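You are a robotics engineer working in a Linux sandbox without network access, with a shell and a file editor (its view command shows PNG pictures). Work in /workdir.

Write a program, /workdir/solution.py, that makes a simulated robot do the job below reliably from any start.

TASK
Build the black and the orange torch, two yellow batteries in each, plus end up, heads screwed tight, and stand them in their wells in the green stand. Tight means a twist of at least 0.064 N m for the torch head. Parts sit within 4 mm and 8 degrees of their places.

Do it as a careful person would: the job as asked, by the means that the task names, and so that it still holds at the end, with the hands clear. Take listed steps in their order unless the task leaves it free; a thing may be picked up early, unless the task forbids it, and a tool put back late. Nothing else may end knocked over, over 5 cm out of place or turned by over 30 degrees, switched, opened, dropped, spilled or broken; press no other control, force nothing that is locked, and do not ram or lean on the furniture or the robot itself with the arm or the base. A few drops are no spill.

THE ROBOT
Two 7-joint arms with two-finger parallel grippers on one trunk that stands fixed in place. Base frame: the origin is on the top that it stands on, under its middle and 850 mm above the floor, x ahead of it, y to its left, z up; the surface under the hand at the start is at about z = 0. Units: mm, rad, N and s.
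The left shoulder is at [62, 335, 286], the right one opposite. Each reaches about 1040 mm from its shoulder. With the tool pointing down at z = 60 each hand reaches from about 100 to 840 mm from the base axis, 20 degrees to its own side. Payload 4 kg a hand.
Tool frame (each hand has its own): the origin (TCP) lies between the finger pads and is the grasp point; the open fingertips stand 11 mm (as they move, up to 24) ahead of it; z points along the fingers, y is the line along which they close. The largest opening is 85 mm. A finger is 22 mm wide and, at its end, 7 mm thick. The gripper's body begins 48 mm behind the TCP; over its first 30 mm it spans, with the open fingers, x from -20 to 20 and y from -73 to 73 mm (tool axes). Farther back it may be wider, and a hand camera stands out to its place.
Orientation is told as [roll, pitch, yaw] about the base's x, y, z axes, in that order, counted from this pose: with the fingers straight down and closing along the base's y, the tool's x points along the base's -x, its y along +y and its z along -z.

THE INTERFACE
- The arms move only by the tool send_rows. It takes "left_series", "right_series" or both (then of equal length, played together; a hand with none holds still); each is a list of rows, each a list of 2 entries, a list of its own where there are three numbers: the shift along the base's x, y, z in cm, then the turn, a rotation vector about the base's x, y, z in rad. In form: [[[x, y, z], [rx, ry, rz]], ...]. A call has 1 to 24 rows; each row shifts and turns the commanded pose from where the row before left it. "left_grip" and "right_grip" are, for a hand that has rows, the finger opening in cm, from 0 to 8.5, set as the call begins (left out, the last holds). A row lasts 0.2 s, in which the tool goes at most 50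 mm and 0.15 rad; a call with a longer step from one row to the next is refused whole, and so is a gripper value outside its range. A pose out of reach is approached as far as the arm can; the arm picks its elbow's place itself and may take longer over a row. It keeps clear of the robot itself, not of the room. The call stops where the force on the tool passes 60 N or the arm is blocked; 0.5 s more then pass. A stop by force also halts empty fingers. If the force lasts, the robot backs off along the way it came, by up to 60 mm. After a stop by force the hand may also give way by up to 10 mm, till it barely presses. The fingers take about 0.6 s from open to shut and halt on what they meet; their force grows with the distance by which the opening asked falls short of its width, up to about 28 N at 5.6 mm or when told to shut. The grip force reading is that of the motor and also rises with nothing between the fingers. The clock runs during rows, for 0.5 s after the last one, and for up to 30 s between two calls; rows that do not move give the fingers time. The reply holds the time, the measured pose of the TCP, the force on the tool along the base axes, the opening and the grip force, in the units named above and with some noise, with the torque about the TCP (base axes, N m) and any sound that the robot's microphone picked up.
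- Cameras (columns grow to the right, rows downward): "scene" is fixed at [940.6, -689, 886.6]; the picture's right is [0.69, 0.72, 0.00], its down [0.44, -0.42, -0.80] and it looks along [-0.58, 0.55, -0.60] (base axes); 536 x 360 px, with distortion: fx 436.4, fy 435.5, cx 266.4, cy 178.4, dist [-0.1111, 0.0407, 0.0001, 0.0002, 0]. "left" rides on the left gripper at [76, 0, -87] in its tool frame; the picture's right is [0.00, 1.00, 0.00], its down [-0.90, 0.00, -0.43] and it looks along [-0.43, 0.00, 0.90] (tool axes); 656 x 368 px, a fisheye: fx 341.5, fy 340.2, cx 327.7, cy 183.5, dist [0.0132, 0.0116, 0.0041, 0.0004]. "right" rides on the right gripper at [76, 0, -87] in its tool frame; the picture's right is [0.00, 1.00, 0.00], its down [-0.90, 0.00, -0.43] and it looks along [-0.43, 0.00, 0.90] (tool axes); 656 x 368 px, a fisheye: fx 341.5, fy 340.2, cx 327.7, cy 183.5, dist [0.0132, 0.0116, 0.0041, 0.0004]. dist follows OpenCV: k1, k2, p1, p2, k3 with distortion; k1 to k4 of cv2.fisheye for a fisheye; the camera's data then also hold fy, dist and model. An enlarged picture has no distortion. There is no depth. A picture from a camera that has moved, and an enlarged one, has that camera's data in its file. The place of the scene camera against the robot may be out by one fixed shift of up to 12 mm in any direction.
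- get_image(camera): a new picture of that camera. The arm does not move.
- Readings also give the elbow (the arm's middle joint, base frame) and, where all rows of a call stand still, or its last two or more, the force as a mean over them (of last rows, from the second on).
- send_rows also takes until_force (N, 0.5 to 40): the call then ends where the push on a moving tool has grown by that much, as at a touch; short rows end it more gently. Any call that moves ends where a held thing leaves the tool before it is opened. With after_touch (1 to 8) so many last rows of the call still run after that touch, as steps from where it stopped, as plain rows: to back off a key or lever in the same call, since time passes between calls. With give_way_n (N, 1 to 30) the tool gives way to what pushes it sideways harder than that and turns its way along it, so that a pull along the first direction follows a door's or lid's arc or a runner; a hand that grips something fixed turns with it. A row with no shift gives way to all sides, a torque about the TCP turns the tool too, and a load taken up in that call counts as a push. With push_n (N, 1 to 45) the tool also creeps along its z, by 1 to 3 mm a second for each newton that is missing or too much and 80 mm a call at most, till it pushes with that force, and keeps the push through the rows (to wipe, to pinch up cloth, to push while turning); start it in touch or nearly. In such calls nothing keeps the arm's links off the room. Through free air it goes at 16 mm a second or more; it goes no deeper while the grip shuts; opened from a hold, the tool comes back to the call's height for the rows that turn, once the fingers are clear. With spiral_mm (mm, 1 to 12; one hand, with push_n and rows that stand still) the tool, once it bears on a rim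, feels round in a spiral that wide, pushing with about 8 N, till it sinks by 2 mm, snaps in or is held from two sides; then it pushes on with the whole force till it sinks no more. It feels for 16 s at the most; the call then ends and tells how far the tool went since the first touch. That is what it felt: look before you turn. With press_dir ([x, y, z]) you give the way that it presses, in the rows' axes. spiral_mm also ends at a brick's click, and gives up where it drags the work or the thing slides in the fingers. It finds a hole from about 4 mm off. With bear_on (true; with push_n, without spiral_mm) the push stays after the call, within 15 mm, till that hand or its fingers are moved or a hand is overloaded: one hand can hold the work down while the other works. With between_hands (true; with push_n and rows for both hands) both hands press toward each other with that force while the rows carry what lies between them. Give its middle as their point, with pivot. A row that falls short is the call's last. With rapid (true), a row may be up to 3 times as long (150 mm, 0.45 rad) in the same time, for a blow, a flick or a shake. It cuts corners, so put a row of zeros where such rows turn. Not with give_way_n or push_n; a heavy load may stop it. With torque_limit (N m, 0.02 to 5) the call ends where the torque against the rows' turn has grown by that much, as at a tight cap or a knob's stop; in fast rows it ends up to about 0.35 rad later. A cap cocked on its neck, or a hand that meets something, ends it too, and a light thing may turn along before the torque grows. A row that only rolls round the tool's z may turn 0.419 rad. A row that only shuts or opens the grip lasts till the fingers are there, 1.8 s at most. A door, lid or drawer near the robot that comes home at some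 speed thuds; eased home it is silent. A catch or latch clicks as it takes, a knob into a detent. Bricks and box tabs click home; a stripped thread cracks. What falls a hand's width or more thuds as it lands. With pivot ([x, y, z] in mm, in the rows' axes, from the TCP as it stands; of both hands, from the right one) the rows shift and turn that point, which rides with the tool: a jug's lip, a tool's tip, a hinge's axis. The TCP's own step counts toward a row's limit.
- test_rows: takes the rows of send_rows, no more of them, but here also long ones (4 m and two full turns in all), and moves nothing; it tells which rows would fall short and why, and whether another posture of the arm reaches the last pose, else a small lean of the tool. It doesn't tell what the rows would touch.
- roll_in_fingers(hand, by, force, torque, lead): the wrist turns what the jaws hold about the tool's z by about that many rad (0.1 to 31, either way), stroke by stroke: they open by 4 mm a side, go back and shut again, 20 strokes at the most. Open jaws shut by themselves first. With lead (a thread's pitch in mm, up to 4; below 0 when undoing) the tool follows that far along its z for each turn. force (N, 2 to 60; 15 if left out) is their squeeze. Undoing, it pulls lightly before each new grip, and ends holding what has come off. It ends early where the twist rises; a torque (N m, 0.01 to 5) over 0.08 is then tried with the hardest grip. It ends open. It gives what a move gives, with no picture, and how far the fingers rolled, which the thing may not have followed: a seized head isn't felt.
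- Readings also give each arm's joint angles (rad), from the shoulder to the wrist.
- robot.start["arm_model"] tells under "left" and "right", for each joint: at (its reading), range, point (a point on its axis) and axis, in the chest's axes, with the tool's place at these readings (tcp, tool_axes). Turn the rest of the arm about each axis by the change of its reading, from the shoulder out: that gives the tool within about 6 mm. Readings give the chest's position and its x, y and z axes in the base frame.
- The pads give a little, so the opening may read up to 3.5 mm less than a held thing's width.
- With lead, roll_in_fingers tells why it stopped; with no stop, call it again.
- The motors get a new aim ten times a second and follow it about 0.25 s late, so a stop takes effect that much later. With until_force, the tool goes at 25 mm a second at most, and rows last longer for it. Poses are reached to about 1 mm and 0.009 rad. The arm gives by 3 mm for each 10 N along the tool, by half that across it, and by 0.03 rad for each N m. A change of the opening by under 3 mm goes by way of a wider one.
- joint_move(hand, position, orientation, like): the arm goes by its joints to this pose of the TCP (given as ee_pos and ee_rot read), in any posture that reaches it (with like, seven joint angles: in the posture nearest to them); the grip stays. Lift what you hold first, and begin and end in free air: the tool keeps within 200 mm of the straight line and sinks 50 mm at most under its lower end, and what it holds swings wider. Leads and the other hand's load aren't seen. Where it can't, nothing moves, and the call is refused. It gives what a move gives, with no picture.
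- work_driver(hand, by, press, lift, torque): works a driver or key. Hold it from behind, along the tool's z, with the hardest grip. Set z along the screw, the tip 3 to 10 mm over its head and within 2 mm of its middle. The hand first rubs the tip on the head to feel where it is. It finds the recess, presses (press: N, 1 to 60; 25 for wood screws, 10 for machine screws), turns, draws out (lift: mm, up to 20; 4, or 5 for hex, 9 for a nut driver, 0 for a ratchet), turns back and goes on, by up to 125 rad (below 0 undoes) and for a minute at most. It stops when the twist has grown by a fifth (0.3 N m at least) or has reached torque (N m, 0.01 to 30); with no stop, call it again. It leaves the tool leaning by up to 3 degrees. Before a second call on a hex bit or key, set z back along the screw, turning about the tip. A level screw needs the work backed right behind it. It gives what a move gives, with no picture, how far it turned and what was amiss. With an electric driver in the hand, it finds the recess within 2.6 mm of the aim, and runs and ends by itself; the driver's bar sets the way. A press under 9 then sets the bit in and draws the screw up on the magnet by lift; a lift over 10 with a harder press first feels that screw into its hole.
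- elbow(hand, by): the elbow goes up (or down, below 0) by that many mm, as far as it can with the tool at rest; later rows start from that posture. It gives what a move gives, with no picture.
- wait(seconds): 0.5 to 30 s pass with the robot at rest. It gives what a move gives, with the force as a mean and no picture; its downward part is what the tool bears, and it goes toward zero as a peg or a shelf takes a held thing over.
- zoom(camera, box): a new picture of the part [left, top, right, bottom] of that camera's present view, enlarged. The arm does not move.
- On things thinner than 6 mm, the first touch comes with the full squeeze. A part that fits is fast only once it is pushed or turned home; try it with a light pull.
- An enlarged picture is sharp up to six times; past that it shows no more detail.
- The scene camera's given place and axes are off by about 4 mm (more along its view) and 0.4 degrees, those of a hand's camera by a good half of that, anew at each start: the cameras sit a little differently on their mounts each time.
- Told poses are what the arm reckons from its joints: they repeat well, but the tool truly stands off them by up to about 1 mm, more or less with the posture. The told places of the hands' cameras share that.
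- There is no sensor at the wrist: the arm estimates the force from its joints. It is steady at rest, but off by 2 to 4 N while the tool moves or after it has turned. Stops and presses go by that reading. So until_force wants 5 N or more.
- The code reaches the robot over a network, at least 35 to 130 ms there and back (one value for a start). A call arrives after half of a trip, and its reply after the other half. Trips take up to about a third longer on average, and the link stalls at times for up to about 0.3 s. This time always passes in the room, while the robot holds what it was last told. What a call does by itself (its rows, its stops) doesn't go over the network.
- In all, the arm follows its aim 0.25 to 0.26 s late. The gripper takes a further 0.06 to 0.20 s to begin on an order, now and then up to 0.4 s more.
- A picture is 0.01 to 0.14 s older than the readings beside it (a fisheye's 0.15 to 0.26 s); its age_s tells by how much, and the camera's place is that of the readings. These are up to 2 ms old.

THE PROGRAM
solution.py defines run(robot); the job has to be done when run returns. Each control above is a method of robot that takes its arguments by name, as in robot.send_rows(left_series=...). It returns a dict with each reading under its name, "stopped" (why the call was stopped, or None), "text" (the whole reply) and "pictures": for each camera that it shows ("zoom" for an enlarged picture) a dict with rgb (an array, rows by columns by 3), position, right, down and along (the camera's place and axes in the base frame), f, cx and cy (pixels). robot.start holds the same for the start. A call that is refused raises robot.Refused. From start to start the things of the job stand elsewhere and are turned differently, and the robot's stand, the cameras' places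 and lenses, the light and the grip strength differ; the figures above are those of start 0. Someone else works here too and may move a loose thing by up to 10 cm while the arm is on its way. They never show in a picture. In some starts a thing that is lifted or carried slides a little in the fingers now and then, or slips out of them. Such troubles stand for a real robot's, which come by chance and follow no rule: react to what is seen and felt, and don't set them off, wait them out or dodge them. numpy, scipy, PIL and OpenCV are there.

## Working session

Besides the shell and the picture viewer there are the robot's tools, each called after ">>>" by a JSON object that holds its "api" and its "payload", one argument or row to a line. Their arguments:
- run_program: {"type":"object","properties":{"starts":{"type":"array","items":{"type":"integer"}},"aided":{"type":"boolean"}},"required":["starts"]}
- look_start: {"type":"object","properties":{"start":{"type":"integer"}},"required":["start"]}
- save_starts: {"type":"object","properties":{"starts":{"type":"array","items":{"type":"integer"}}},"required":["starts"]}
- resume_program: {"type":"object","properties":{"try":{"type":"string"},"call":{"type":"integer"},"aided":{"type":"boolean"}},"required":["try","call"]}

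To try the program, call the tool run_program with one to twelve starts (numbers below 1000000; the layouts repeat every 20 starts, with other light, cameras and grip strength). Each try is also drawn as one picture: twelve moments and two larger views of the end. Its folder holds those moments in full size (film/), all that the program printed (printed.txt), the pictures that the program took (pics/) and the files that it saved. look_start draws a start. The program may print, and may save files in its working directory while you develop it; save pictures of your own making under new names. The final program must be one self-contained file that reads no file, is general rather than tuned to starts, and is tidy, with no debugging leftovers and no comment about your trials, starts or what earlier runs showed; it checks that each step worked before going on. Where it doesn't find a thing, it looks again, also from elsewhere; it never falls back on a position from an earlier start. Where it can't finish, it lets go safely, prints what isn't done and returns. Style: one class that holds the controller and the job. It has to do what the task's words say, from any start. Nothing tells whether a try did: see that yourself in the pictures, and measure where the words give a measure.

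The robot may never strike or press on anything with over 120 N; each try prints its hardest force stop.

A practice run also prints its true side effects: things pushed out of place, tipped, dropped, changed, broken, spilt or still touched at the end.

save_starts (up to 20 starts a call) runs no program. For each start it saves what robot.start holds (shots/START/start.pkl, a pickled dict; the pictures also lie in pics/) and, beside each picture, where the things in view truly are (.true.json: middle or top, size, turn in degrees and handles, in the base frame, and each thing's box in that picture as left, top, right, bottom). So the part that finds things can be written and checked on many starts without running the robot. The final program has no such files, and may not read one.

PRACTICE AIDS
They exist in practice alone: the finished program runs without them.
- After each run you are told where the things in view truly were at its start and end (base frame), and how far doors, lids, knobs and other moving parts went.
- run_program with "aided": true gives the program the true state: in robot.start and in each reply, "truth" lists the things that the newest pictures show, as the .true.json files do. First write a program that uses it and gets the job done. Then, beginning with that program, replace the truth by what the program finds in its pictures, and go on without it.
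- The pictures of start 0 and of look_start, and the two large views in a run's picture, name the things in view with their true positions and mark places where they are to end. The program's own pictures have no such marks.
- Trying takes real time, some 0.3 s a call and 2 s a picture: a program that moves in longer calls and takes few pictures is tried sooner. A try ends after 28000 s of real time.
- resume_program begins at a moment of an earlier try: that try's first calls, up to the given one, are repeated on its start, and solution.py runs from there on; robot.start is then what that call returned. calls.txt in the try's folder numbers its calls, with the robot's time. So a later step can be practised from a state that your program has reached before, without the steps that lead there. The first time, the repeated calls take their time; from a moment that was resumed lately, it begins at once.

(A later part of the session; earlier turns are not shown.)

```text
truly, at the end (base frame, mm): torch barrel middle [433.0, 183.0, 23.0], turned -106.0 degrees; long life battery middle [326.0, -116.0, 25.0], turned 35.0 degrees; long life battery middle [83.0, -102.0, 25.0], turned -178.0 degrees; torch barrel middle [205.0, 28.0, 61.0], turned 143.0 degrees; torch head middle [487.0, 146.0, 29.0], turned -120.0 degrees; torch head middle [214.0, -84.0, 15.0], turned -60.0 degrees; acrylic post middle [95.0, 566.0, 39.0], turned -90.0 degrees; optical fibre middle [309.0, 309.0, 106.0]; post holder middle [95.0, 590.0, 10.0], turned -90.0 degrees; white wire middle [482.0, 569.0, 2.0]; receiver head middle [8.0, 566.0, 10.0], turned 20.0 degrees; sender head middle [4.0, 627.0, 10.0], turned -110.0 degrees; sprung fixture plate middle [324.0, 245.0, 57.0], slid to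 -0.0 (shut 0.0, open 4.0); orange torch switch middle [216.0, 43.0, 79.0], slid to 0.0 (shut 0.0, open 7.0); shallow parts dish middle [572.0, 654.0, 4.0], turned -82.0 degrees
truly, parts that move: black torch switch slides from 0 (shut) to 7 (open) mm: -0 at the start, -0 to -0 on the way, 0 at the end; sprung fixture plate slides from 0 (shut) to 4 (open) mm: -0 at the start, -0 to -0 on the way, -0 at the end; orange torch switch slides from 0 (shut) to 7 (open) mm: 0 at the start, 0 to 0 on the way, 0 at the end; limit switch roller lever turns from 0 (shut) to 9 (open) degrees: -0 at the start, -0 to -0 on the way, -0 at the end; blue torch switch slides from 0 (shut) to 7 (open) mm: 0 at the start, 0 to 0 on the way, 0 at the end; red torch switch slides from 0 (shut) to 7 (open) mm: 0 at the start, 0 to 0 on the way, 0 at the end; tester contact slider slides from 0 (shut) to 30 (open) mm: 30 at the start, 30 to 30 on the way, 30 at the end; battery test button slides from 0 (shut) to 3 (open) mm: -0 at the start, -0 to -0 on the way, -0 at the end
the black torch slipped from the right hand
the black torch is not where it was
the black torch is not where it was
the black torch is not where it was
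the black torch is not where it was
no clear way for the left arm
the black torch is not where it was
Stopped: not to be found: black torch. Not done: stand the black torch in its well; put the orange barrel in the tube; load the orange barrel; screw on the orange head; stand the orange torch in its well.
no clear way for the right arm

start 132: the program ran to its end; ended at 553 s after 314 calls; force stops 0; side effects: none; picture: runs/027_start132/film.png
truly, at the start (base frame, mm): torch barrel middle [388.0, 220.0, 162.0], turned -81.0 degrees; long life battery middle [538.0, 162.0, 25.0], turned 114.0 degrees; long life battery middle [121.0, -7.0, 25.0], turned 149.0 degrees; torch barrel middle [47.0, -109.0, 61.0], turned 66.0 degrees; long life battery middle [139.0, -204.0, 25.0], turned -114.0 degrees; long life battery middle [176.0, -69.0, 25.0], turned 141.0 degrees; torch head middle [373.0, 127.0, 51.0], turned -90.0 degrees; torch head middle [242.0, -157.0, 15.0], turned -32.0 degrees; black torch switch middle [370.0, 215.0, 181.0], slid to -0.0 (shut 0.0, open 7.0); torch head middle [550.0, -358.0, 135.0], turned -82.0 degrees; torch head middle [550.0, -423.0, 135.0], turned -102.0 degrees; blue torch switch middle [531.0, -360.0, 87.0], slid to 0.0 (shut 0.0, open 7.0); optical fibre middle [422.0, 224.0, 97.0]; optical fibre middle [359.0, 259.0, 106.0]; torch middle [549.0, -358.0, 69.0], turned -82.0 degrees; red torch switch middle [531.0, -419.0, 87.0], slid to 0.0 (shut 0.0, open 7.0)
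truly, at the end (base frame, mm): torch barrel middle [445.0, -233.0, 67.0], turned -134.0 degrees; long life battery middle [446.0, -235.0, 47.0], turned 62.0 degrees; long life battery middle [446.0, -235.0, 97.0], turned 130.0 degrees; torch barrel middle [444.0, -317.0, 67.0], turned 180.0 degrees; long life battery middle [443.0, -318.0, 97.0], turned -157.0 degrees; long life battery middle [444.0, -318.0, 47.0], turned -24.0 degrees; torch head middle [446.0, -234.0, 133.0], turned 143.0 degrees; torch head middle [444.0, -317.0, 133.0], turned -88.0 degrees; tester contact slider middle [280.0, -527.0, 40.0], slid to 30.0 (shut 0.0, open 30.0); battery test button middle [242.0, -520.0, 26.0], slid to -0.0 (shut 0.0, open 3.0); acrylic post middle [145.0, 564.0, 39.0], turned -90.0 degrees; acrylic post middle [145.0, 516.0, 39.0], turned -90.0 degrees; battery tester middle [267.0, -485.0, 24.0], turned -90.0 degrees; blackened torch bulb middle [415.0, -500.0, 19.0], turned -90.0 degrees; post holder middle [145.0, 540.0, 10.0], turned -90.0 degrees; torch head middle [550.0, -488.0, 135.0], turned -87.0 degrees
truly, parts that move: black torch switch slides from 0 (shut) to 7 (open) mm: -0 at the start, -0 to -0 on the way, -0 at the end; blue torch switch slides from 0 (shut) to 7 (open) mm: 0 at the start, 0 to 0 on the way, 0 at the end; red torch switch slides from 0 (shut) to 7 (open) mm: 0 at the start, 0 to 0 on the way, 0 at the end; sprung fixture plate slides from 0 (shut) to 4 (open) mm: -0 at the start, -0 to -0 on the way, -0 at the end; tester contact slider slides from 0 (shut) to 30 (open) mm: 30 at the start, 30 to 30 on the way, 30 at the end; battery test button slides from 0 (shut) to 3 (open) mm: -0 at the start, -0 to -0 on the way,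 -0 at the end; limit switch roller lever turns from 0 (shut) to 9 (open) degrees: -0 at the start, -0 to -0 on the way, -0 at the end; black torch tail spring slides from 0 (shut) to 4 (open) mm: -0 at the start, -0 to -0 on the way, -0 at the end
Both torches are built and stand in their wells.

start 133: the program ran to its end; ended at 544 s after 316 calls; force stops 0; side effects: none; picture: runs/027_start133/film.png
truly, at the start (base frame, mm): torch barrel middle [388.0, 220.0, 162.0], turned -81.0 degrees; long life battery middle [165.0, -154.0, 25.0], turned -144.0 degrees; long life battery middle [112.0, -82.0, 25.0], turned 49.0 degrees; torch barrel middle [339.0, -97.0, 61.0], turned 88.0 degrees; long life battery middle [283.0, 161.0, 25.0], turned 21.0 degrees; long life battery middle [215.0, -183.0, 25.0], turned 16.0 degrees; torch head middle [373.0, 127.0, 51.0], turned -90.0 degrees; torch head middle [288.0, -170.0, 15.0], turned -36.0 degrees; inspection lamp switch middle [525.0, -148.0, 441.0], turned to -18.0 degrees (shut -18.0, open 18.0); black torch switch middle [370.0, 215.0, 181.0], slid to -0.0 (shut 0.0, open 7.0); optical fibre middle [359.0, 259.0, 106.0]; optical fibre middle [422.0, 224.0, 97.0]; sprung fixture plate middle [374.0, 195.0, 57.0], slid to -0.0 (shut 0.0, open 4.0); limit switch roller lever middle [343.0, 65.0, 26.0], turned to -0.0 degrees (shut 0.0, open 9.0); torch head middle [550.0, -358.0, 135.0], turned -82.0 degrees; alkaline battery middle [347.0, -296.0, 29.0], turned -40.0 degrees
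truly, at the end (base frame, mm): torch barrel middle [445.0, -233.0, 67.0], turned -75.0 degrees; long life battery middle [445.0, -319.0, 47.0], turned -136.0 degrees; long life battery middle [446.0, -234.0, 97.0], turned 124.0 degrees; torch barrel middle [444.0, -318.0, 67.0], turned -121.0 degrees; long life battery middle [447.0, -234.0, 47.0], turned -2.0 degrees; long life battery middle [445.0, -319.0, 97.0], turned 11.0 degrees; torch head middle [446.0, -233.0, 133.0], turned -112.0 degrees; torch head middle [445.0, -318.0, 133.0], turned -32.0 degrees; tester contact slider middle [280.0, -527.0, 40.0], slid to 30.0 (shut 0.0, open 30.0); battery test button middle [242.0, -520.0, 26.0], slid to -0.0 (shut 0.0, open 3.0); acrylic post middle [145.0, 564.0, 39.0], turned -90.0 degrees; battery tester middle [267.0, -485.0, 24.0], turned -90.0 degrees; acrylic post middle [145.0, 516.0, 39.0], turned -90.0 degrees; blackened torch bulb middle [415.0, -500.0, 19.0], turned -90.0 degrees; post holder middle [145.0, 540.0, 10.0], turned -90.0 degrees; torch head middle [550.0, -488.0, 135.0], turned -87.0 degrees
truly, parts that move: inspection lamp switch turns from -18 (shut) to 18 (open) degrees: -18 at the start, -18 to -18 on the way, -18 at the end; black torch switch slides from 0 (shut) to 7 (open) mm: -0 at the start, -0 to -0 on the way, -0 at the end; sprung fixture plate slides from 0 (shut) to 4 (open) mm: -0 at the start, -0 to 0.4 on the way, -0 at the end; limit switch roller lever turns from 0 (shut) to 9 (open) degrees: -0 at the start, -0 to 0.3 on the way, -0 at the end; orange torch switch slides from 0 (shut) to 7 (open) mm: 0 at the start, 0 to 0 on the way, -0 at the end; blue torch switch slides from 0 (shut) to 7 (open) mm: 0 at the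 start, 0 to 0 on the way, 0 at the end; red torch switch slides from 0 (shut) to 7 (open) mm: 0 at the start, 0 to 0 on the way, 0 at the end; tester contact slider slides from 0 (shut) to 30 (open) mm: 30 at the start, 30 to 30 on the way, 30 at the end
Both torches are built and stand in their wells.

start 134: the program ran to its end; ended at 537 s after 315 calls; force stops 0; side effects: none; picture: runs/027_start134/film.png
truly, at the start (base frame, mm): torch barrel middle [338.0, 220.0, 162.0], turned -81.0 degrees; long life battery middle [136.0, -183.0, 25.0], turned 17.0 degrees; long life battery middle [108.0, -66.0, 25.0], turned 117.0 degrees; torch barrel middle [252.0, -156.0, 61.0], turned 48.0 degrees; long life battery middle [217.0, 116.0, 25.0], turned -27.0 degrees; long life battery middle [326.0, -135.0, 25.0], turned 157.0 degrees; torch head middle [323.0, 127.0, 51.0], turned -90.0 degrees; torch head middle [242.0, -53.0, 15.0], turned -82.0 degrees; inspection lamp switch middle [475.0, -148.0, 441.0], turned to -18.0 degrees (shut -18.0, open 18.0); black torch switch middle [320.0, 215.0, 181.0], slid to -0.0 (shut 0.0, open 7.0); optical fibre middle [309.0, 259.0, 106.0]; optical fibre middle [372.0, 224.0, 97.0]; sprung fixture plate middle [324.0, 195.0, 57.0], slid to -0.0 (shut 0.0, open 4.0); limit switch roller lever middle [293.0, 65.0, 26.0], turned to -0.0 degrees (shut 0.0, open 9.0); torch head middle [500.0, -358.0, 135.0], turned -82.0 degrees; torch bulb middle [565.0, -93.0, 40.0], turned 160.0 degrees
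truly, at the end (base frame, mm): torch barrel middle [395.0, -233.0, 67.0], turned -134.0 degrees; long life battery middle [395.0, -318.0, 97.0], turned 115.0 degrees; long life battery middle [395.0, -318.0, 47.0], turned -149.0 degrees; torch barrel middle [394.0, -318.0, 67.0], turned -44.0 degrees; long life battery middle [396.0, -235.0, 47.0], turned -80.0 degrees; long life battery middle [395.0, -235.0, 97.0], turned 137.0 degrees; torch head middle [396.0, -234.0, 133.0], turned 172.0 degrees; torch head middle [394.0, -318.0, 133.0], turned -16.0 degrees; tester contact slider middle [230.0, -527.0, 40.0], slid to 30.0 (shut 0.0, open 30.0); torch head middle [500.0, -488.0, 135.0], turned -87.0 degrees; battery test button middle [192.0, -520.0, 26.0], slid to -0.0 (shut 0.0, open 3.0); blackened torch bulb middle [365.0, -500.0, 19.0], turned -90.0 degrees; green torch switch middle [480.0, -489.0, 87.0], slid to 0.0 (shut 0.0, open 7.0); battery tester middle [217.0, -485.0, 24.0], turned -90.0 degrees; torch head middle [500.0, -423.0, 135.0], turned -102.0 degrees; torch bulb middle [365.0, -460.0, 19.0], turned -90.0 degrees
truly, parts that move: inspection lamp switch turns from -18 (shut) to 18 (open) degrees: -18 at the start, -18 to -18 on the way, -18 at the end; black torch switch slides from 0 (shut) to 7 (open) mm: -0 at the start, -0 to -0 on the way, -0 at the end; sprung fixture plate slides from 0 (shut) to 4 (open) mm: -0 at the start, -0 to 0.5 on the way, -0 at the end; limit switch roller lever turns from 0 (shut) to 9 (open) degrees: -0 at the start, -0 to 0.5 on the way, -0 at the end; orange torch switch slides from 0 (shut) to 7 (open) mm: 0 at the start, 0 to 0 on the way, -0 at the end; blue torch switch slides from 0 (shut) to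 7 (open) mm: 0 at the start, 0 to 0 on the way, 0 at the end; red torch switch slides from 0 (shut) to 7 (open) mm: 0 at the start, 0 to 0 on the way, 0 at the end; tester contact slider slides from 0 (shut) to 30 (open) mm: 30 at the start, 30 to 30 on the way, 30 at the end
Both torches are built and stand in their wells.

start 135: the program ran to its end; ended at 582 s after 340 calls; force stops 0; side effects: none; picture: runs/027_start135/film.png
truly, at the start (base frame, mm): torch barrel middle [388.0, 270.0, 162.0], turned -81.0 degrees; long life battery middle [92.0, 7.0, 25.0], turned 58.0 degrees; long life battery middle [243.0, -14.0, 25.0], turned 162.0 degrees; torch barrel middle [264.0, -159.0, 61.0], turned 175.0 degrees; long life battery middle [168.0, -1.0, 25.0], turned 172.0 degrees; long life battery middle [330.0, -108.0, 25.0], turned 88.0 degrees; torch head middle [373.0, 177.0, 51.0], turned -90.0 degrees; torch head middle [256.0, -81.0, 15.0], turned -80.0 degrees; black torch switch middle [370.0, 265.0, 181.0], slid to -0.0 (shut 0.0, open 7.0); optical fibre middle [359.0, 309.0, 106.0]; optical fibre middle [422.0, 274.0, 97.0]; torch head middle [550.0, -308.0, 135.0], turned -82.0 degrees; sprung fixture plate middle [374.0, 245.0, 57.0], slid to -0.0 (shut 0.0, open 4.0); blue torch switch middle [531.0, -310.0, 87.0], slid to 0.0 (shut 0.0, open 7.0); orange torch switch middle [265.0, -140.0, 79.0], slid to 0.0 (shut 0.0, open 7.0); torch head middle [550.0, -373.0, 135.0], turned -102.0 degrees
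truly, at the end (base frame, mm): torch barrel middle [445.0, -184.0, 67.0], turned 180.0 degrees; long life battery middle [445.0, -267.0, 97.0], turned 65.0 degrees; torch barrel middle [445.0, -266.0, 67.0], turned -121.0 degrees; long life battery middle [445.0, -267.0, 47.0], turned 134.0 degrees; torch head middle [445.0, -184.0, 133.0], turned 158.0 degrees; torch head middle [445.0, -266.0, 133.0], turned -77.0 degrees; tester contact slider middle [280.0, -477.0, 40.0], slid to 30.0 (shut 0.0, open 30.0); battery test button middle [242.0, -470.0, 26.0], slid to -0.0 (shut 0.0, open 3.0); acrylic post middle [145.0, 566.0, 39.0], turned -90.0 degrees; acrylic post middle [145.0, 614.0, 39.0], turned -90.0 degrees; battery tester middle [267.0, -435.0, 24.0], turned -90.0 degrees; post holder middle [145.0, 590.0, 10.0], turned -90.0 degrees; blackened torch bulb middle [415.0, -450.0, 19.0], turned -90.0 degrees; optical fibre middle [359.0, 309.0, 106.0]; torch head middle [550.0, -438.0, 135.0], turned -87.0 degrees; torch bulb middle [415.0, -410.0, 19.0], turned -90.0 degrees
truly, parts that move: black torch switch slides from 0 (shut) to 7 (open) mm: -0 at the start, -0 to -0 on the way, -0 at the end; sprung fixture plate slides from 0 (shut) to 4 (open) mm: -0 at the start, -0 to 0.4 on the way, -0 at the end; blue torch switch slides from 0 (shut) to 7 (open) mm: 0 at the start, 0 to 0 on the way, 0 at the end; orange torch switch slides from 0 (shut) to 7 (open) mm: 0 at the start, 0 to 0 on the way, -0 at the end; red torch switch slides from 0 (shut) to 7 (open) mm: 0 at the start, 0 to 0 on the way, 0 at the end; tester contact slider slides from 0 (shut) to 30 (open) mm: 30 at the start, 30 to 30 on the way, 30 at the end; battery test button slides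 from 0 (shut) to 3 (open) mm: -0 at the start, -0 to -0 on the way, -0 at the end; limit switch roller lever turns from 0 (shut) to 9 (open) degrees: -0 at the start, -0 to 0.3 on the way, -0 at the end
the yellow battery slipped from the left hand
Both torches are built and stand in their wells.

start 136: the program ran to its end; ended at 552 s after 317 calls; force stops 0; side effects: none; picture: runs/027_start136/film.png
truly, at the start (base frame, mm): torch barrel middle [388.0, 170.0, 162.0], turned -81.0 degrees; long life battery middle [263.0, -22.0, 25.0], turned 120.0 degrees; long life battery middle [314.0, -154.0, 25.0], turned 152.0 degrees; torch barrel middle [162.0, 92.0, 61.0], turned 134.0 degrees; long life battery middle [129.0, -193.0, 25.0], turned 150.0 degrees; long life battery middle [168.0, -23.0, 25.0], turned 95.0 degrees; torch head middle [373.0, 77.0, 51.0], turned -90.0 degrees; torch head middle [245.0, -145.0, 15.0], turned -81.0 degrees; inspection lamp switch middle [525.0, -198.0, 441.0], turned to -18.0 degrees (shut -18.0, open 18.0); torch head middle [550.0, -408.0, 135.0], turned -82.0 degrees; torch head middle [550.0, -473.0, 135.0], turned -102.0 degrees; black torch switch middle [370.0, 165.0, 181.0], slid to -0.0 (shut 0.0, open 7.0); red torch switch middle [531.0, -469.0, 87.0], slid to 0.0 (shut 0.0, open 7.0); torch middle [549.0, -408.0, 69.0], turned -82.0 degrees; torch head middle [550.0, -538.0, 135.0], turned -87.0 degrees; alkaline battery middle [347.0, -346.0, 29.0], turned -40.0 degrees
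truly, at the end (base frame, mm): torch barrel middle [445.0, -283.0, 67.0], turned -151.0 degrees; torch barrel middle [445.0, -366.0, 67.0], turned -151.0 degrees; long life battery middle [445.0, -367.0, 97.0], turned 124.0 degrees; torch head middle [445.0, -284.0, 133.0], turned 135.0 degrees; torch head middle [445.0, -366.0, 133.0], turned -121.0 degrees; tester contact slider middle [280.0, -577.0, 40.0], slid to 30.0 (shut 0.0, open 30.0); battery test button middle [242.0, -570.0, 26.0], slid to -0.0 (shut 0.0, open 3.0); battery tester middle [267.0, -535.0, 24.0], turned -90.0 degrees; blackened torch bulb middle [415.0, -550.0, 19.0], turned -90.0 degrees; torch head middle [550.0, -538.0, 135.0], turned -87.0 degrees; torch bulb middle [415.0, -510.0, 19.0], turned -90.0 degrees; bulb rack middle [415.0, -530.0, 8.0], turned -90.0 degrees; rechargeable battery middle [295.0, -401.0, 29.0], turned -65.0 degrees; alkaline battery middle [243.0, -399.0, 29.0], turned -115.0 degrees; torch bulb middle [415.0, -470.0, 19.0], turned -90.0 degrees; zinc carbon battery middle [347.0, -403.0, 29.0], turned -15.0 degrees
truly, parts that move: inspection lamp switch turns from -18 (shut) to 18 (open) degrees: -18 at the start, -18 to -18 on the way, -18 at the end; black torch switch slides from 0 (shut) to 7 (open) mm: -0 at the start, -0 to -0 on the way, -0 at the end; red torch switch slides from 0 (shut) to 7 (open) mm: 0 at the start, 0 to 0 on the way, 0 at the end; blue torch switch slides from 0 (shut) to 7 (open) mm: 0 at the start, 0 to 0 on the way, 0 at the end; tester contact slider slides from 0 (shut) to 30 (open) mm: 30 at the start, 30 to 30 on the way, 30 at the end; battery test button slides from 0 (shut) to 3 (open) mm: -0 at the start, -0 to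 -0 on the way, -0 at the end; sprung fixture plate slides from 0 (shut) to 4 (open) mm: -0 at the start, -0 to 0.4 on the way, -0 at the end; limit switch roller lever turns from 0 (shut) to 9 (open) degrees: -0 at the start, -0 to 0.5 on the way, -0 at the end
the yellow battery is not where it was
Both torches are built and stand in their wells.

start 137: the program ran to its end; ended at 527 s after 313 calls; force stops 0; side effects: none; picture: runs/027_start137/film.png
truly, at the start (base frame, mm): torch barrel middle [388.0, 170.0, 162.0], turned -81.0 degrees; long life battery middle [168.0, 87.0, 25.0], turned 39.0 degrees; long life battery middle [249.0, -134.0, 25.0], turned -178.0 degrees; torch barrel middle [214.0, -53.0, 61.0], turned 52.0 degrees; long life battery middle [295.0, -174.0, 25.0], turned -2.0 degrees; long life battery middle [348.0, -142.0, 25.0], turned -109.0 degrees; torch head middle [373.0, 77.0, 51.0], turned -90.0 degrees; torch head middle [253.0, -247.0, 15.0], turned -59.0 degrees; black torch switch middle [370.0, 165.0, 181.0], slid to -0.0 (shut 0.0, open 7.0); optical fibre middle [422.0, 174.0, 97.0]; torch head middle [550.0, -408.0, 135.0], turned -82.0 degrees; optical fibre middle [359.0, 209.0, 106.0]; optical fibre middle [399.0, -52.0, 60.0]; sprung fixture plate middle [374.0, 145.0, 57.0], slid to -0.0 (shut 0.0, open 4.0); alkaline battery middle [347.0, -346.0, 29.0], turned -40.0 degrees; torch head middle [550.0, -473.0, 135.0], turned -102.0 degrees
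truly, at the end (base frame, mm): torch barrel middle [444.0, -284.0, 67.0], turned -135.0 degrees; long life battery middle [444.0, -285.0, 47.0], turned 8.0 degrees; long life battery middle [445.0, -367.0, 47.0], turned 122.0 degrees; torch barrel middle [445.0, -366.0, 67.0], turned -150.0 degrees; long life battery middle [445.0, -367.0, 97.0], turned -41.0 degrees; long life battery middle [444.0, -285.0, 97.0], turned -130.0 degrees; torch head middle [444.0, -284.0, 133.0], turned 157.0 degrees; torch head middle [445.0, -366.0, 133.0], turned -82.0 degrees; tester contact slider middle [280.0, -577.0, 40.0], slid to 30.0 (shut 0.0, open 30.0); battery test button middle [242.0, -570.0, 26.0], slid to -0.0 (shut 0.0, open 3.0); battery tester middle [267.0, -535.0, 24.0], turned -90.0 degrees; acrylic post middle [145.0, 514.0, 39.0], turned -90.0 degrees; blackened torch bulb middle [415.0, -550.0, 19.0], turned -90.0 degrees; torch head middle [550.0, -538.0, 135.0], turned -87.0 degrees; acrylic post middle [145.0, 466.0, 39.0], turned -90.0 degrees; torch bulb middle [415.0, -510.0, 19.0], turned -90.0 degrees
truly, parts that move: black torch switch slides from 0 (shut) to 7 (open) mm: -0 at the start, -0 to -0 on the way, -0 at the end; sprung fixture plate slides from 0 (shut) to 4 (open) mm: -0 at the start, -0 to 0.4 on the way, -0 at the end; orange torch switch slides from 0 (shut) to 7 (open) mm: 0 at the start, 0 to 0 on the way, -0 at the end; red torch switch slides from 0 (shut) to 7 (open) mm: 0 at the start, 0 to 0 on the way, 0 at the end; tester contact slider slides from 0 (shut) to 30 (open) mm: 30 at the start, 30 to 30 on the way, 30 at the end; battery test button slides from 0 (shut) to 3 (open) mm: -0 at the start, -0 to -0 on the way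, -0 at the end; limit switch roller lever turns from 0 (shut) to 9 (open) degrees: -0 at the start, -0 to 0.5 on the way, -0 at the end
Both torches are built and stand in their wells.

start 138: the program ran to its end; ended at 557 s after 320 calls; force stops 0; side effects: none; picture: runs/027_start138/film.png
truly, at the start (base frame, mm): torch barrel middle [388.0, 220.0, 162.0], turned -81.0 degrees; long life battery middle [99.0, -77.0, 25.0], turned -65.0 degrees; long life battery middle [500.0, 157.0, 25.0], turned 177.0 degrees; torch barrel middle [228.0, 23.0, 61.0], turned 74.0 degrees; long life battery middle [370.0, -139.0, 25.0], turned -167.0 degrees; long life battery middle [93.0, 25.0, 25.0], turned 1.0 degrees; torch head middle [373.0, 127.0, 51.0], turned -90.0 degrees; torch head middle [304.0, -125.0, 15.0], turned -69.0 degrees; inspection lamp switch middle [525.0, -148.0, 441.0], turned to -18.0 degrees (shut -18.0, open 18.0); black torch switch middle [370.0, 215.0, 181.0], slid to -0.0 (shut 0.0, open 7.0); torch head middle [550.0, -358.0, 135.0], turned -82.0 degrees; torch head middle [550.0, -423.0, 135.0], turned -102.0 degrees; optical fibre middle [359.0, 259.0, 106.0]; optical fibre middle [422.0, 224.0, 97.0]; alkaline battery middle [347.0, -296.0, 29.0], turned -40.0 degrees; torch middle [549.0, -358.0, 69.0], turned -82.0 degrees
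truly, at the end (base frame, mm): torch barrel middle [444.0, -233.0, 67.0], turned -151.0 degrees; long life battery middle [445.0, -317.0, 97.0], turned 105.0 degrees; long life battery middle [444.0, -235.0, 47.0], turned 100.0 degrees; torch barrel middle [445.0, -318.0, 67.0], turned 29.0 degrees; long life battery middle [444.0, -235.0, 97.0], turned 148.0 degrees; long life battery middle [445.0, -317.0, 47.0], turned 26.0 degrees; torch head middle [444.0, -234.0, 133.0], turned 110.0 degrees; torch head middle [444.0, -317.0, 133.0], turned 70.0 degrees; tester contact slider middle [280.0, -527.0, 40.0], slid to 30.0 (shut 0.0, open 30.0); battery test button middle [242.0, -520.0, 26.0], slid to -0.0 (shut 0.0, open 3.0); acrylic post middle [145.0, 564.0, 39.0], turned -90.0 degrees; battery tester middle [267.0, -485.0, 24.0], turned -90.0 degrees; acrylic post middle [145.0, 516.0, 39.0], turned -90.0 degrees; blackened torch bulb middle [415.0, -500.0, 19.0], turned -90.0 degrees; post holder middle [145.0, 540.0, 10.0], turned -90.0 degrees; torch head middle [550.0, -488.0, 135.0], turned -87.0 degrees
truly, parts that move: inspection lamp switch turns from -18 (shut) to 18 (open) degrees: -18 at the start, -18 to -18 on the way, -18 at the end; black torch switch slides from 0 (shut) to 7 (open) mm: -0 at the start, -0 to -0 on the way, -0 at the end; orange torch switch slides from 0 (shut) to 7 (open) mm: 0 at the start, 0 to 0 on the way, -0 at the end; sprung fixture plate slides from 0 (shut) to 4 (open) mm: -0 at the start, -0 to 0.5 on the way, -0 at the end; limit switch roller lever turns from 0 (shut) to 9 (open) degrees: -0 at the start, -0 to 0.5 on the way, -0 at the end; tester contact slider slides from 0 (shut) to 30 (open) mm: 30 at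 the start, 30 to 30 on the way, 30 at the end; battery test button slides from 0 (shut) to 3 (open) mm: -0 at the start, -0 to -0 on the way, -0 at the end; blue torch switch slides from 0 (shut) to 7 (open) mm: 0 at the start, 0 to 0 on the way, 0 at the end
the yellow battery is not where it was
Both torches are built and stand in their wells.

start 139: the program ran to its end; ended at 588 s after 352 calls; force stops 0; side effects: none; picture: runs/027_start139/film.png
truly, at the start (base frame, mm): torch barrel middle [338.0, 270.0, 162.0], turned -81.0 degrees; long life battery middle [46.0, -141.0, 25.0], turned 166.0 degrees; long life battery middle [209.0, -157.0, 25.0], turned -39.0 degrees; torch barrel middle [101.0, -95.0, 61.0], turned -89.0 degrees; long life battery middle [317.0, -116.0, 25.0], turned -147.0 degrees; long life battery middle [154.0, -40.0, 25.0], turned 92.0 degrees; torch head middle [323.0, 177.0, 51.0], turned -90.0 degrees; torch head middle [242.0, -56.0, 15.0], turned -57.0 degrees; torch head middle [500.0, -308.0, 135.0], turned -82.0 degrees; black torch switch middle [320.0, 265.0, 181.0], slid to -0.0 (shut 0.0, open 7.0); torch head middle [500.0, -373.0, 135.0], turned -102.0 degrees; blue torch switch middle [481.0, -310.0, 87.0], slid to 0.0 (shut 0.0, open 7.0); torch head middle [500.0, -438.0, 135.0], turned -87.0 degrees; red torch switch middle [481.0, -369.0, 87.0], slid to 0.0 (shut 0.0, open 7.0); optical fibre middle [372.0, 274.0, 97.0]; torch middle [499.0, -308.0, 69.0], turned -82.0 degrees
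truly, at the end (base frame, mm): torch barrel middle [394.0, -184.0, 67.0], turned -150.0 degrees; long life battery middle [395.0, -267.0, 97.0], turned 10.0 degrees; long life battery middle [396.0, -268.0, 47.0], turned -153.0 degrees; torch barrel middle [396.0, -267.0, 67.0], turned -122.0 degrees; long life battery middle [394.0, -185.0, 97.0], turned -172.0 degrees; long life battery middle [394.0, -185.0, 47.0], turned 88.0 degrees; torch head middle [395.0, -184.0, 133.0], turned 170.0 degrees; torch head middle [396.0, -267.0, 133.0], turned -144.0 degrees; tester contact slider middle [230.0, -477.0, 40.0], slid to 30.0 (shut 0.0, open 30.0); torch head middle [500.0, -438.0, 135.0], turned -87.0 degrees; battery test button middle [192.0, -470.0, 26.0], slid to -0.0 (shut 0.0, open 3.0); blackened torch bulb middle [365.0, -450.0, 19.0], turned -90.0 degrees; acrylic post middle [95.0, 566.0, 39.0], turned -90.0 degrees; acrylic post middle [95.0, 614.0, 39.0], turned -90.0 degrees; green torch switch middle [481.0, -439.0, 87.0], slid to 0.0 (shut 0.0, open 7.0); battery tester middle [217.0, -435.0, 24.0], turned -90.0 degrees
truly, parts that move: black torch switch slides from 0 (shut) to 7 (open) mm: -0 at the start, -0 to -0 on the way, -0 at the end; blue torch switch slides from 0 (shut) to 7 (open) mm: 0 at the start, 0 to 0 on the way, 0 at the end; red torch switch slides from 0 (shut) to 7 (open) mm: 0 at the start, 0 to 0 on the way, 0 at the end; sprung fixture plate slides from 0 (shut) to 4 (open) mm: -0 at the start, -0 to 0.2 on the way, -0 at the end; limit switch roller lever turns from 0 (shut) to 9 (open) degrees: -0 at the start, -0 to -0 on the way, -0 at the end; orange torch switch slides from 0 (shut) to 7 (open) mm: 0 at the start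, 0 to 0 on the way, -0 at the end; tester contact slider slides from 0 (shut) to 30 (open) mm: 30 at the start, 30 to 30 on the way, 30 at the end; battery test button slides from 0 (shut) to 3 (open) mm: -0 at the start, -0 to -0 on the way, -0 at the end
the yellow battery slipped from the right hand
the yellow battery is not where it was
Both torches are built and stand in their wells.
```

View /workdir/runs/027_start131/film.png

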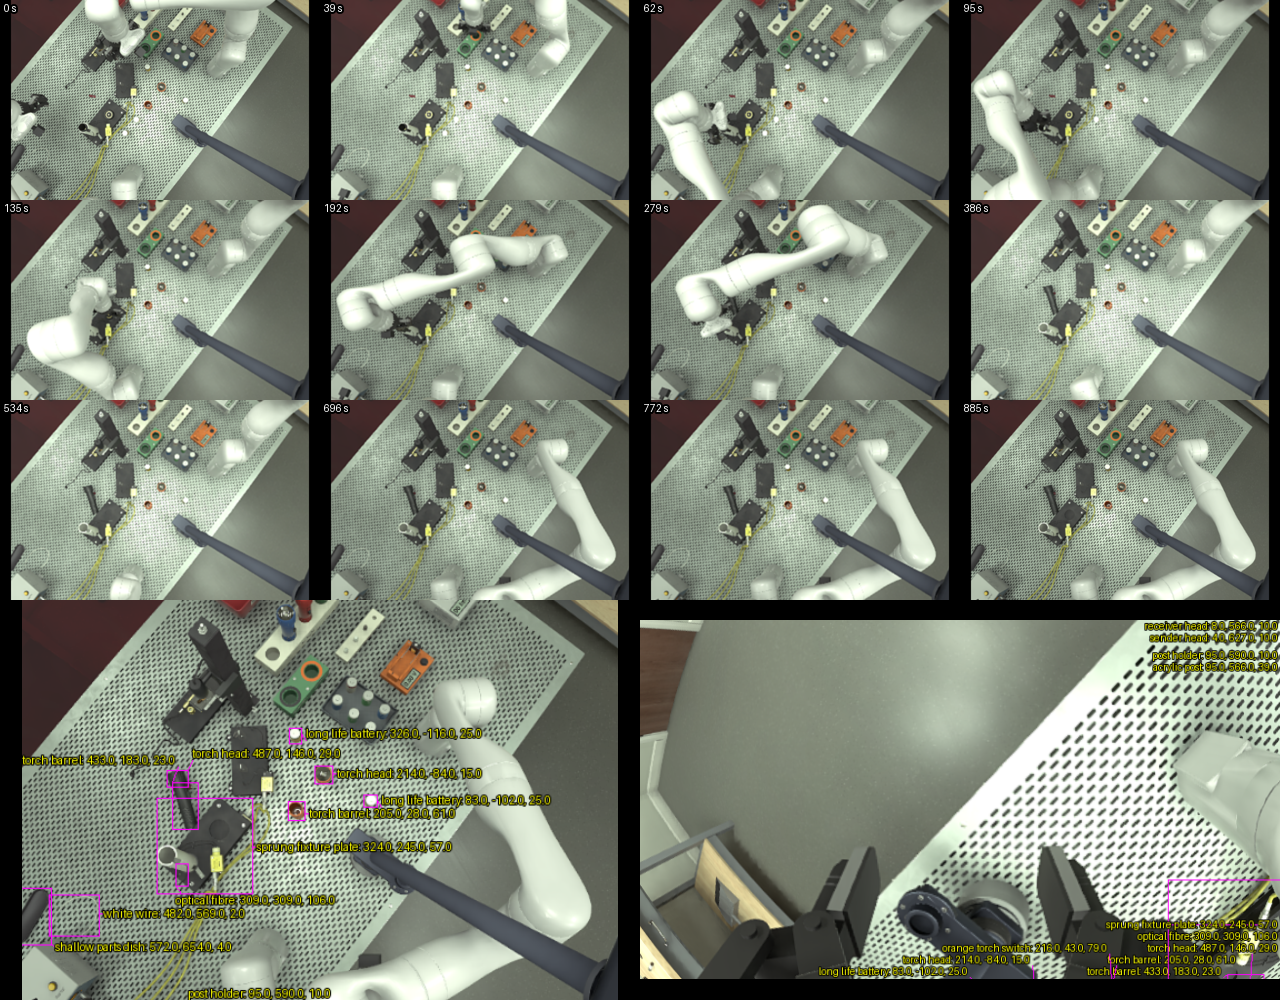

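```bash
cd /workdir && ls runs/027_start131 && ls runs/027_start131/pics | grep png | wc -l && ls runs/027_start131/pics | grep png | tail -n 400 | tr '\n' ' ' | cut -c1-3500; echo; head -c 600 runs/027_start131/calls.txt
```

```text
calls.txt
film
film.png
pics
printed.txt
solution.py
171
000_left.png 000_right.png 000_scene.png 003_right.png 004_zoom.png 005_left.png 006_zoom.png 007_zoom.png 008_zoom.png 010_zoom.png 011_zoom.png 012_zoom.png 013_zoom.png 014_zoom.png 015_zoom.png 016_zoom.png 017_right.png 018_zoom.png 019_zoom.png 020_zoom.png 021_zoom.png 022_zoom.png 024_zoom.png 025_zoom.png 034_right.png 035_zoom.png 040_zoom.png 042_zoom.png 047_zoom.png 052_zoom.png 054_zoom.png 062_zoom.png 065_zoom.png 068_zoom.png 072_zoom.png 074_zoom.png 079_zoom.png 091_zoom.png 092_zoom.png 101_zoom.png 105_zoom.png 117_zoom.png 118_zoom.png 131_zoom.png 134_zoom.png 154_zoom.png 168_zoom.png 169_zoom.png 179_zoom.png 182_zoom.png 196_zoom.png 207_zoom.png 209_zoom.png 212_zoom.png 216_zoom.png 217_right.png 219_zoom.png 220_zoom.png 221_zoom.png 222_zoom.png 223_zoom.png 224_zoom.png 226_zoom.png 227_zoom.png 228_zoom.png 231_right.png 232_zoom.png 233_zoom.png 234_zoom.png 240_right.png 241_zoom.png 242_zoom.png 244_zoom.png 245_zoom.png 246_zoom.png 247_zoom.png 259_zoom.png 260_left.png 261_zoom.png 262_zoom.png 263_zoom.png 264_zoom.png 265_zoom.png 270_left.png 271_zoom.png 272_zoom.png 273_zoom.png 274_zoom.png 275_zoom.png 276_zoom.png 277_zoom.png 278_zoom.png 279_zoom.png 283_left.png 285_zoom.png 286_zoom.png 287_zoom.png 288_zoom.png 289_zoom.png 290_zoom.png 291_zoom.png 292_zoom.png 293_zoom.png 295_left.png 296_zoom.png 297_zoom.png 298_zoom.png 299_zoom.png 300_zoom.png 301_zoom.png 302_zoom.png 303_zoom.png 304_zoom.png 308_left.png 309_zoom.png 310_zoom.png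 311_zoom.png 312_zoom.png 313_zoom.png 314_zoom.png 318_left.png 319_zoom.png 320_zoom.png 322_zoom.png 323_zoom.png 324_zoom.png 325_zoom.png 326_zoom.png 327_zoom.png 329_left.png 330_zoom.png 331_zoom.png 332_zoom.png 333_zoom.png 334_zoom.png 338_zoom.png 339_left.png 340_zoom.png 344_left.png 345_zoom.png 346_zoom.png 347_zoom.png 353_left.png 354_zoom.png 355_zoom.png 363_left.png 364_zoom.png 365_zoom.png 366_zoom.png 367_zoom.png 368_zoom.png 369_zoom.png 370_zoom.png 371_zoom.png 372_zoom.png 378_left.png 380_left.png 381_zoom.png 382_zoom.png 383_zoom.png 384_zoom.png 385_zoom.png 392_zoom.png 393_left.png 395_zoom.png 396_zoom.png 438_zoom.png 439_left.png 440_zoom.png 456_right.png 457_zoom.png 

1 2.8 s send_rows
2 4.1 s send_rows
3 4.2 s get_image
4 4.4 s zoom
5 4.6 s get_image
6 4.7 s zoom
7 4.9 s zoom
8 5.0 s zoom
9 5.2 s zoom
10 5.6 s zoom
11 6.0 s zoom
12 6.5 s zoom
13 6.8 s zoom
14 7.6 s zoom
15 8.0 s zoom
16 8.2 s get_image
17 8.3 s zoom
18 8.7 s zoom
19 8.8 s zoom
20 9.2 s zoom
21 10.1 s zoom
22 10.9 s zoom
23 11.4 s zoom
24 14.3 s send_rows
25 20.3 s joint_move
26 22.6 s send_rows
27 24.8 s send_rows
28 26.8 s send_rows
29 28.7 s send_rows
30 28.8 s get_image
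31 28.9 s zoom
32 31.6 s send_rows
33 34.1 s send_rows
34 35.9 s joint_move
35 36.0 s zoom
36 37.6 s send_rows
37 37.6
```

```bash
cd /workdir && cat src/d_find.py
```

```text
    # Finding things

    def find_stand(self):
        """Finds the green stand and from it the bench's furniture. The hands keep high and near the robot."""
        for x in (290.0, 220.0, 150.0):
            for hand in HANDS:
                self.move(hand, self.position(hand) * [0, 1, 1] + [x, 0, 0])
            for camera in ('right', 'left', 'scene'):
                wells = self.spot_wells(camera)
                if wells is not None:
                    return self.lay_out(*wells)
        raise Trouble('the green stand is not to be seen')

    def spot_wells(self, camera):
        """The middles of the orange and the black well, or None if this camera does not show them."""
        places, masks = colour_map(self.picture(camera), WELL_TOP)
        radius = 2 * np.hypot(*np.mgrid[-20:21, -20:21])
        ring, disc = (np.abs(radius - 23.5) < 4).astype(float), (radius < 40).astype(float)
        rings = (cv2.filter2D(masks['orange'].astype(float), -1, 2 * ring / ring.sum() - 2 * disc / disc.sum())
                 + cv2.filter2D(masks['green'].astype(float), -1, disc / disc.sum()))
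        peak = np.unravel_index(np.argmax(rings), rings.shape)
        directions = around(UP, 90)
        cells = np.array(peak)[::-1] + np.linspace(15, 60, 30)[:, None, None] * directions[:, 1::-1]
        green = sample(masks['green'].astype(np.float32), cells).sum(axis=0)
        toward = directions[np.argmax(np.convolve(np.tile(green, 3), np.hanning(15), 'same')[90:180])]
        guesses = places[peak] + np.outer([0, WELL_SPACING], toward)
        view = self.close_up(camera, guesses, 50)
        orange, black = (fit_standing(view, OUTLINES[name], guess, UP, 20, doubt=4)
                         for name, guess in zip(('orange well', 'black well'), guesses))
        if min(orange.share, black.share) < 0.5 or abs(norm(black.top - orange.top) - WELL_SPACING) > 4:
            return None
        return orange.top, black.top

    def lay_out(self, orange, black):
        """Places the bench's furniture from its two wells."""
        origin, yaw = (orange + black) * [0.5, 0.5, 0], angle_about(UP, np.array([0.0, 1.0, 0.0]), black - orange)
        axes = turn(yaw * UP)
        boxes = FURNITURE + [0, 0, 0, 0, yaw, 0, 0, 0]
        boxes[:, :2] = origin[:2] + boxes[:, :2] @ axes[:2, :2].T
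        self.boxes = np.vstack([MAST, boxes])
        self.wells = {colour: Seat(colour + ' well', top, UP, WELL_DEPTH, True)
                      for colour, top in (('orange', orange), ('black', black))}
        self.tube = Seat('tube', origin + axes @ TUBE_MOUTH, axes @ unit(TUBE_AXIS), 122 - FINGER_REACH - 4, False)
        self.nest = origin + axes @ NEST

    def calibrate(self, hand, name, top, axis):
        """Works out how the hand's camera sits, from views all round an outline of known level.

        Returns the outline's fit and the views.
        """
        outline, views, tops = OUTLINES[name], [], []
        self.park(OTHER[hand])
        way = 1 if self.present_roll(hand) < 0 else -1
        for roll, height in ((-2.3, 120), (-1.9, 50), (-0.5, 50), (0.9, 50), (1.3, 120)):
            rises, rolls = (values.ravel() for values in np.meshgrid(np.arange(0.0, 100, 20), [0, -0.25, 0.25]))
            positions = top + np.outer(height + rises, axis)
            axes = self.rolled(hand, positions, 0 * positions - axis, way * roll + rolls)
            clear = self.room(hand, positions, axes, self.opening(hand)) > 12
            if clear.any():
                self.go(hand, positions, axes, np.where(clear, rises / 20 + 2 * np.abs(rolls), np.inf))
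                view = self.close_up(hand, top, 36)
                found = fit_standing(view, outline, top, axis, 16, doubt=5)
                if found.share > 0.4:
                    views.append(view)
                    tops.append(top := found.top)
        found = fit_mount(views, tops, outline, axis) if len(views) >= 3 else None
        if found is None or found.share < 0.5:
            raise Trouble(f'the {name} is not to be seen')
        self.camera[hand] = remounted(dict(self.camera[hand], tool=np.eye(3)), found.mount)
        return found, [remounted(view, found.mount) for view in views]

    def floors(self, point, span):
        """The levels of the bench and of the furniture's plates within span of a point."""
        plates = (beside_boxes(point, self.boxes) < span) & (self.boxes[:, 7] > 20) & (self.boxes[:, 7] <= WELL_TOP)
        return np.unique(np.append(self.boxes[plates, 7], 0.0))

    def lookouts(self, near):
        """Yields cameras in turn, each from another place: first those that show a point, then all over the bench."""
        yield from (hand for hand in HANDS if hand not in self.parked)
        middle = self.wells['black'].top * [0, 0.5, 0]
        spots = [middle + [x, y, 0] for x in (170, 450) for y in (-60, 220)]
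        looks = [(spot, 0 if spot[0] < 300 else 2) for spot in spots]
        looks += [(spot, side) for side in (1, 3) for spot in spots]
        if near is not None:
            looks = [(near * [1, 1, 0], side) for side in (2, 0, 1, 3)] + looks
        for spot, side in looks:
            bearings = side * np.pi / 2 + np.array([0, -0.4, 0.4])
            directions = unit(np.column_stack([np.cos(bearings), np.sin(bearings), np.full(3, 1.7)]))
            try:
                yield self.vantage(spot, directions, 440)
            except Trouble:
                continue

    def search(self, wanted):
        """Looks from one place after another until the parts are found."""
        refused, near = [], wanted[0].near
        for camera in self.lookouts(near):
            view = self.picture(camera)
            places, masks = colour_map(view, 25.0)
            for colour in sorted({part.colour for part in wanted}):
                missing = [part for part in wanted if part.colour == colour]
                if colour == 'black' and near is not None and inside(view, project(view, near * [1, 1, 0])):
                    self.recognise(camera, near * [1, 1, 0] + 45 * UP, missing, 110)
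                tries = 0
                for spot in self.patches(places, masks[colour], near, 420 if colour == 'black' else np.inf):
                    missing = [part for part in missing if part.top is None]
                    if not missing or tries == 8:
                        break
                    if not self.explained(view, spot, colour) and sum(norm(spot - other) < 20 for other in refused) < 2:
                        tries += 1
                        if not self.recognise(camera, spot, missing, 16):
                            refused.append(spot)
            wanted = [part for part in wanted if part.top is None]
            if not wanted:
                return
        raise Missing('not to be found: ' + ', '.join(map(str, wanted)))

    @staticmethod
    def patches(places, mask, near, radius):
        """The middles of the patches in a mask that lie within a radius of near, the likeliest first."""
        cover = cv2.GaussianBlur(mask.astype(np.float32), (0, 0), 3.0)
        rank = np.where(cover > 0.45, cv2.GaussianBlur(cover, (0, 0), 3.0), -np.inf)
        if near is not None:
            away = norm(aside(places - near, UP))
            rank = np.where(away < radius, rank - away / 1500, -np.inf)
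        for _ in range(150):
            peak = np.unravel_index(np.argmax(rank), rank.shape)
            if not np.isfinite(rank[peak]):
                return
            yield places[peak]
            rank[max(peak[0] - 13, 0):peak[0] + 14, max(peak[1] - 13, 0):peak[1] + 14] = -np.inf

    def explained(self, view, spot, colour):
        """Whether what shows at a spot is a known part, the furniture or the robot."""
        rises = np.arange(0.0, 430, 6)
        sight = spot + np.outer((rises + 4 - spot[2]) / (view['eye'][2] - spot[2]), view['eye'] - spot)
        boxes = self.boxes if colour == 'black' else self.boxes[len(MAST):]
        boxes = boxes[boxes[:, 7] > (20 if colour == 'black' else 38)]
        known = [spheres + [0, 0, 0, 5] for spheres in self.loose_spheres()]
        return (box_distances(sight, boxes).min() < 3 or hidden(view, spot[None])[0]
                or bool(known) and behind(view['eye'], sight[0], np.concatenate(known)))

    def recognise(self, camera, spot, candidates, span):
        """Looks closely at a spot and gives its place to the one of the candidate parts that is there, if any.

        A part that has not been handled yet is likely to stand upright; for another pose it has to fit very well.
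        """
        view = self.close_up(camera, spot, span + 0.7 * max(part.length for part in candidates) + 15)
        ray = (view['eye'] - spot) / (view['eye'] - spot)[2]
        kinds = {part.kind: part for part in candidates if part.top is None}.values()
        others = [other.middle for other in self.parts if other.top is not None and not self.holder(other)]
        results = []
        for axes, enough in (([UP], 0.74), ([-UP], 0.8), (around(UP, 48), 1.0)):
            for part in kinds:
                for floor in self.floors(spot + 20 * ray, span):
                    found = self.try_poses(view, part, spot, ray, floor, axes, span)
                    pose = replace(part, top=found.top, axis=found.axis)
                    least = 0.8 if part.near is None and pose.axis[2] < 0.9 else 0.62
                    if (found.share > least and self.may_rest(pose)
                            and all(norm(other - pose.middle) > 20 for other in others)
                            and sum(norm(place - pose.middle) < 20 for place in part.missed) < 3):
                        results.append((found, part))
            if any(found.share > enough and found.count > 80 for found, _ in results):
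                break
        if results:
            found, part = max(results, key=lambda result: result[0].score)
            part.top, part.axis, part.key = found.top, found.axis, None
        return bool(results)

    def may_rest(self, part):
        """Whether a part could rest as it is: flat on the bench or a plate, or leaning on the furniture."""
        if part.lying and abs(part.axis[2]) > 0.1:
            return -12 < box_gaps(part.spheres(), self.boxes[self.boxes[:, 7] > 10]) < 5
        return abs(self.floors(part.middle, 0).max() - part.floor) < 5

    def try_poses(self, view, part, spot, ray, floor, axes, span):
        """The best fit of a part that rests on a floor, along one of these axes, on the ray through spot."""
        outline, lying, guesses = OUTLINES[str(part)], len(axes) > 1, []
        level = floor + (part.mean_radius if lying else part.length / 2)
        for axis in axes:
            smear = (axis - ray * axis[2]) * part.length / 2 + [1e-3, 0, 0]
            shifts = grid(unit(smear) * max(norm(smear), span), span * np.cross(UP, unit(smear)), step=2.2)
            guesses.append((spot + ray * (level - spot[2]) + axis * part.length / 2, axis, shifts))
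        if lying and span > 50:
            guesses = guesses[::4]
        _, top, axis = match(view, outline, guesses, 2.2)
        if lying:
            return self.fit_fallen(view, replace(part, top=top, axis=axis), 5, 0.15)
        return fit_standing(view, outline, top, axis, 5, doubt=3)

    def fit_fallen(self, view, part, span, sweep):
        """Fits a lying part about as it is told or, where that is clearly better, as leaning on the furniture."""
        found = fit_lying(view, part.outline, part.top, part.axis, part.length, span, sweep)
        if 0.25 < found.share < 0.8 and box_gaps(part.spheres(), self.boxes[self.boxes[:, 7] > 10]) < 25:
            leaning = fit_leaning(view, part.outline, found, part.mean_radius, part.length)
            pose = replace(part, top=leaning.top, axis=leaning.axis)
            if leaning.share > max(found.share + 0.12, 0.7) and pose.lying and self.may_rest(pose):
                return leaning
        return found

    def examine(self, hand, part):
        """Measures a part anew from close by; it is lost if it is not about where it was.

        Where an end faces the camera, this also tells which end it is.
        """
        view = self.close_up(hand, [part.top] if part.sunk else [part.top, part.foot], part.radius + 18)
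        sight = view['eye'] - part.middle
        end_shows = abs(sight @ part.axis) - part.length / 2 > 0.4 * norm(aside(sight, part.axis))
        span = 7 if part.sunk else 16
        fits = [self.fit_fallen(view, pose, 14, 0.25) if part.lying
                else replace(fit_standing(view, part.outline, pose.top, pose.axis, span), axis=pose.axis)
                for pose in ([part, part.reversed] if end_shows and not part.sunk else [part])]
        found = max(fits, key=lambda found: found.score)
        if found.share > 0.5:
            part.top, part.axis = found.top, found.axis
            part.key = find_tab(view, part) if part.kind == 'barrel' and not part.lying else None
        elif not (part.sunk and self.confirm(part)):
            self.vain_eyes.append(view['eye'])
            part.missed.append(part.middle)
            part.lose()
            raise Trouble(f'the {part} is not where it was')

    def examine_end(self, part):
        """Examines a lying part from beyond one of its ends."""
        side = np.cross(UP, part.axis)
        directions = unit([end * part.axis + off * side + UP for end in (-1, 1) for off in (0, -0.4, 0.4)])
        self.examine(self.vantage(part.middle, directions, 170 + 0.8 * part.length), part)

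    def confirm(self, part):
        """Looks, from up to three sides, whether a part that should sit in something does so."""
        directions = unit(part.axis + 0.45 * around(part.axis, 12))
        for _ in range(3):
            view = self.close_up(self.vantage(part.top, directions, 180), part.top, part.radius + 14)
            found = fit_standing(view, part.outline, part.top, part.axis, 7)
            if found.share > (0.55 if norm(found.top - part.top) < 4.5 else 0.75):
                part.top = found.top
                return True
            directions = directions[angle(directions, view['eye'] - part.top) > 0.5]
        return False

    def sits(self, part, seat, depth):
        """Whether the part is seen to sit in a seat, that deep."""
        dropped_at = part.near if part.top is None else None
        part.top, part.axis, part.sunk = seat.top + (part.length - depth) * seat.axis, seat.axis, depth
        if not self.confirm(part):
            part.lose(dropped_at)
        return part.top is not None

    def count_batteries(self, barrel):
        """Looks down the bore: the higher the topmost battery's bright cap, the more of the bore it fills."""
        hand = self.vantage(barrel.top, barrel.axis[None], 170)
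        view = self.close_up(hand, barrel.top, 26)
        found = fit_standing(view, barrel.outline, barrel.top, barrel.axis, 8)
        if found.share < 0.4:
            raise Trouble(f'the {barrel} is not to be seen')
        barrel.top = found.top
        directions, radii = around(barrel.axis, 48), np.arange(0.25, 14, 0.5)
        tube = barrel.top - 14 * barrel.axis + 19.5 * directions
        white = np.median(sample(view['rgb'], project(view, tube[None]))[..., 1:])
        bore = sample(view['rgb'], project(view, barrel.top + radii[:, None, None] * directions))[..., 1:].mean(axis=-1)
        filled = np.average(np.mean(bore > 0.55 * white, axis=1), weights=radii)
        return int(filled > 0.14) + int(filled > 0.55)

    def gauge(self, hand):
        """Measures how the part now sits in the hand. Returns whether that could be seen."""
        part, pivot, closing = self.load(hand), self.position(hand), self.axes(hand)[:, 1]
        view = self.close_up(hand, [part.top, part.foot], part.radius + 12)
        outline, side = OUTLINES[str(part)], np.cross(closing, part.axis)
        turns = np.array([0.03 * closing, 0.01 * side])
        found = fit([view], outline, part.top, part.axis, np.array([side, 0.5 * closing, 4 * part.axis]), turns,
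                    reaches=(3.0, 1.5, 0.8, 0.5))
        if found.share < 0.7:
            shifts = grid(9 * side, 20 * part.axis, step=1.0)
            sag = angle_about(closing, part.axis, UP) * self.by_top(hand)
            pivoted = np.arange(min(sag, 0) - 0.45, max(sag, 0) + 0.45, 2 / part.length)
            guesses = [(pivot + rotation @ (part.top - pivot), rotation @ part.axis, shifts)
                       for rotation in turn(np.outer(pivoted, closing))]
            _, top, axis = match(view, outline, guesses, 1.0)
            slid = fit([view], outline, top, axis, np.array([4 * side, 0.5 * closing, 4 * axis]), 2 * turns)
            found = slid if slid.share > max(found.share + 0.1, 0.72) else found
        if found.share < 0.4:
            return False
        part.top, part.axis = found.top, found.axis
        key = find_tab(view, part) if part.kind == 'barrel' else None
        if key is not None:
            part.key = unit(key + part.key) if part.key is not None and angle(key, part.key) < 0.07 else key
        self.hold[hand] = part.gripped(pivot, self.axes(hand))
        return True
```

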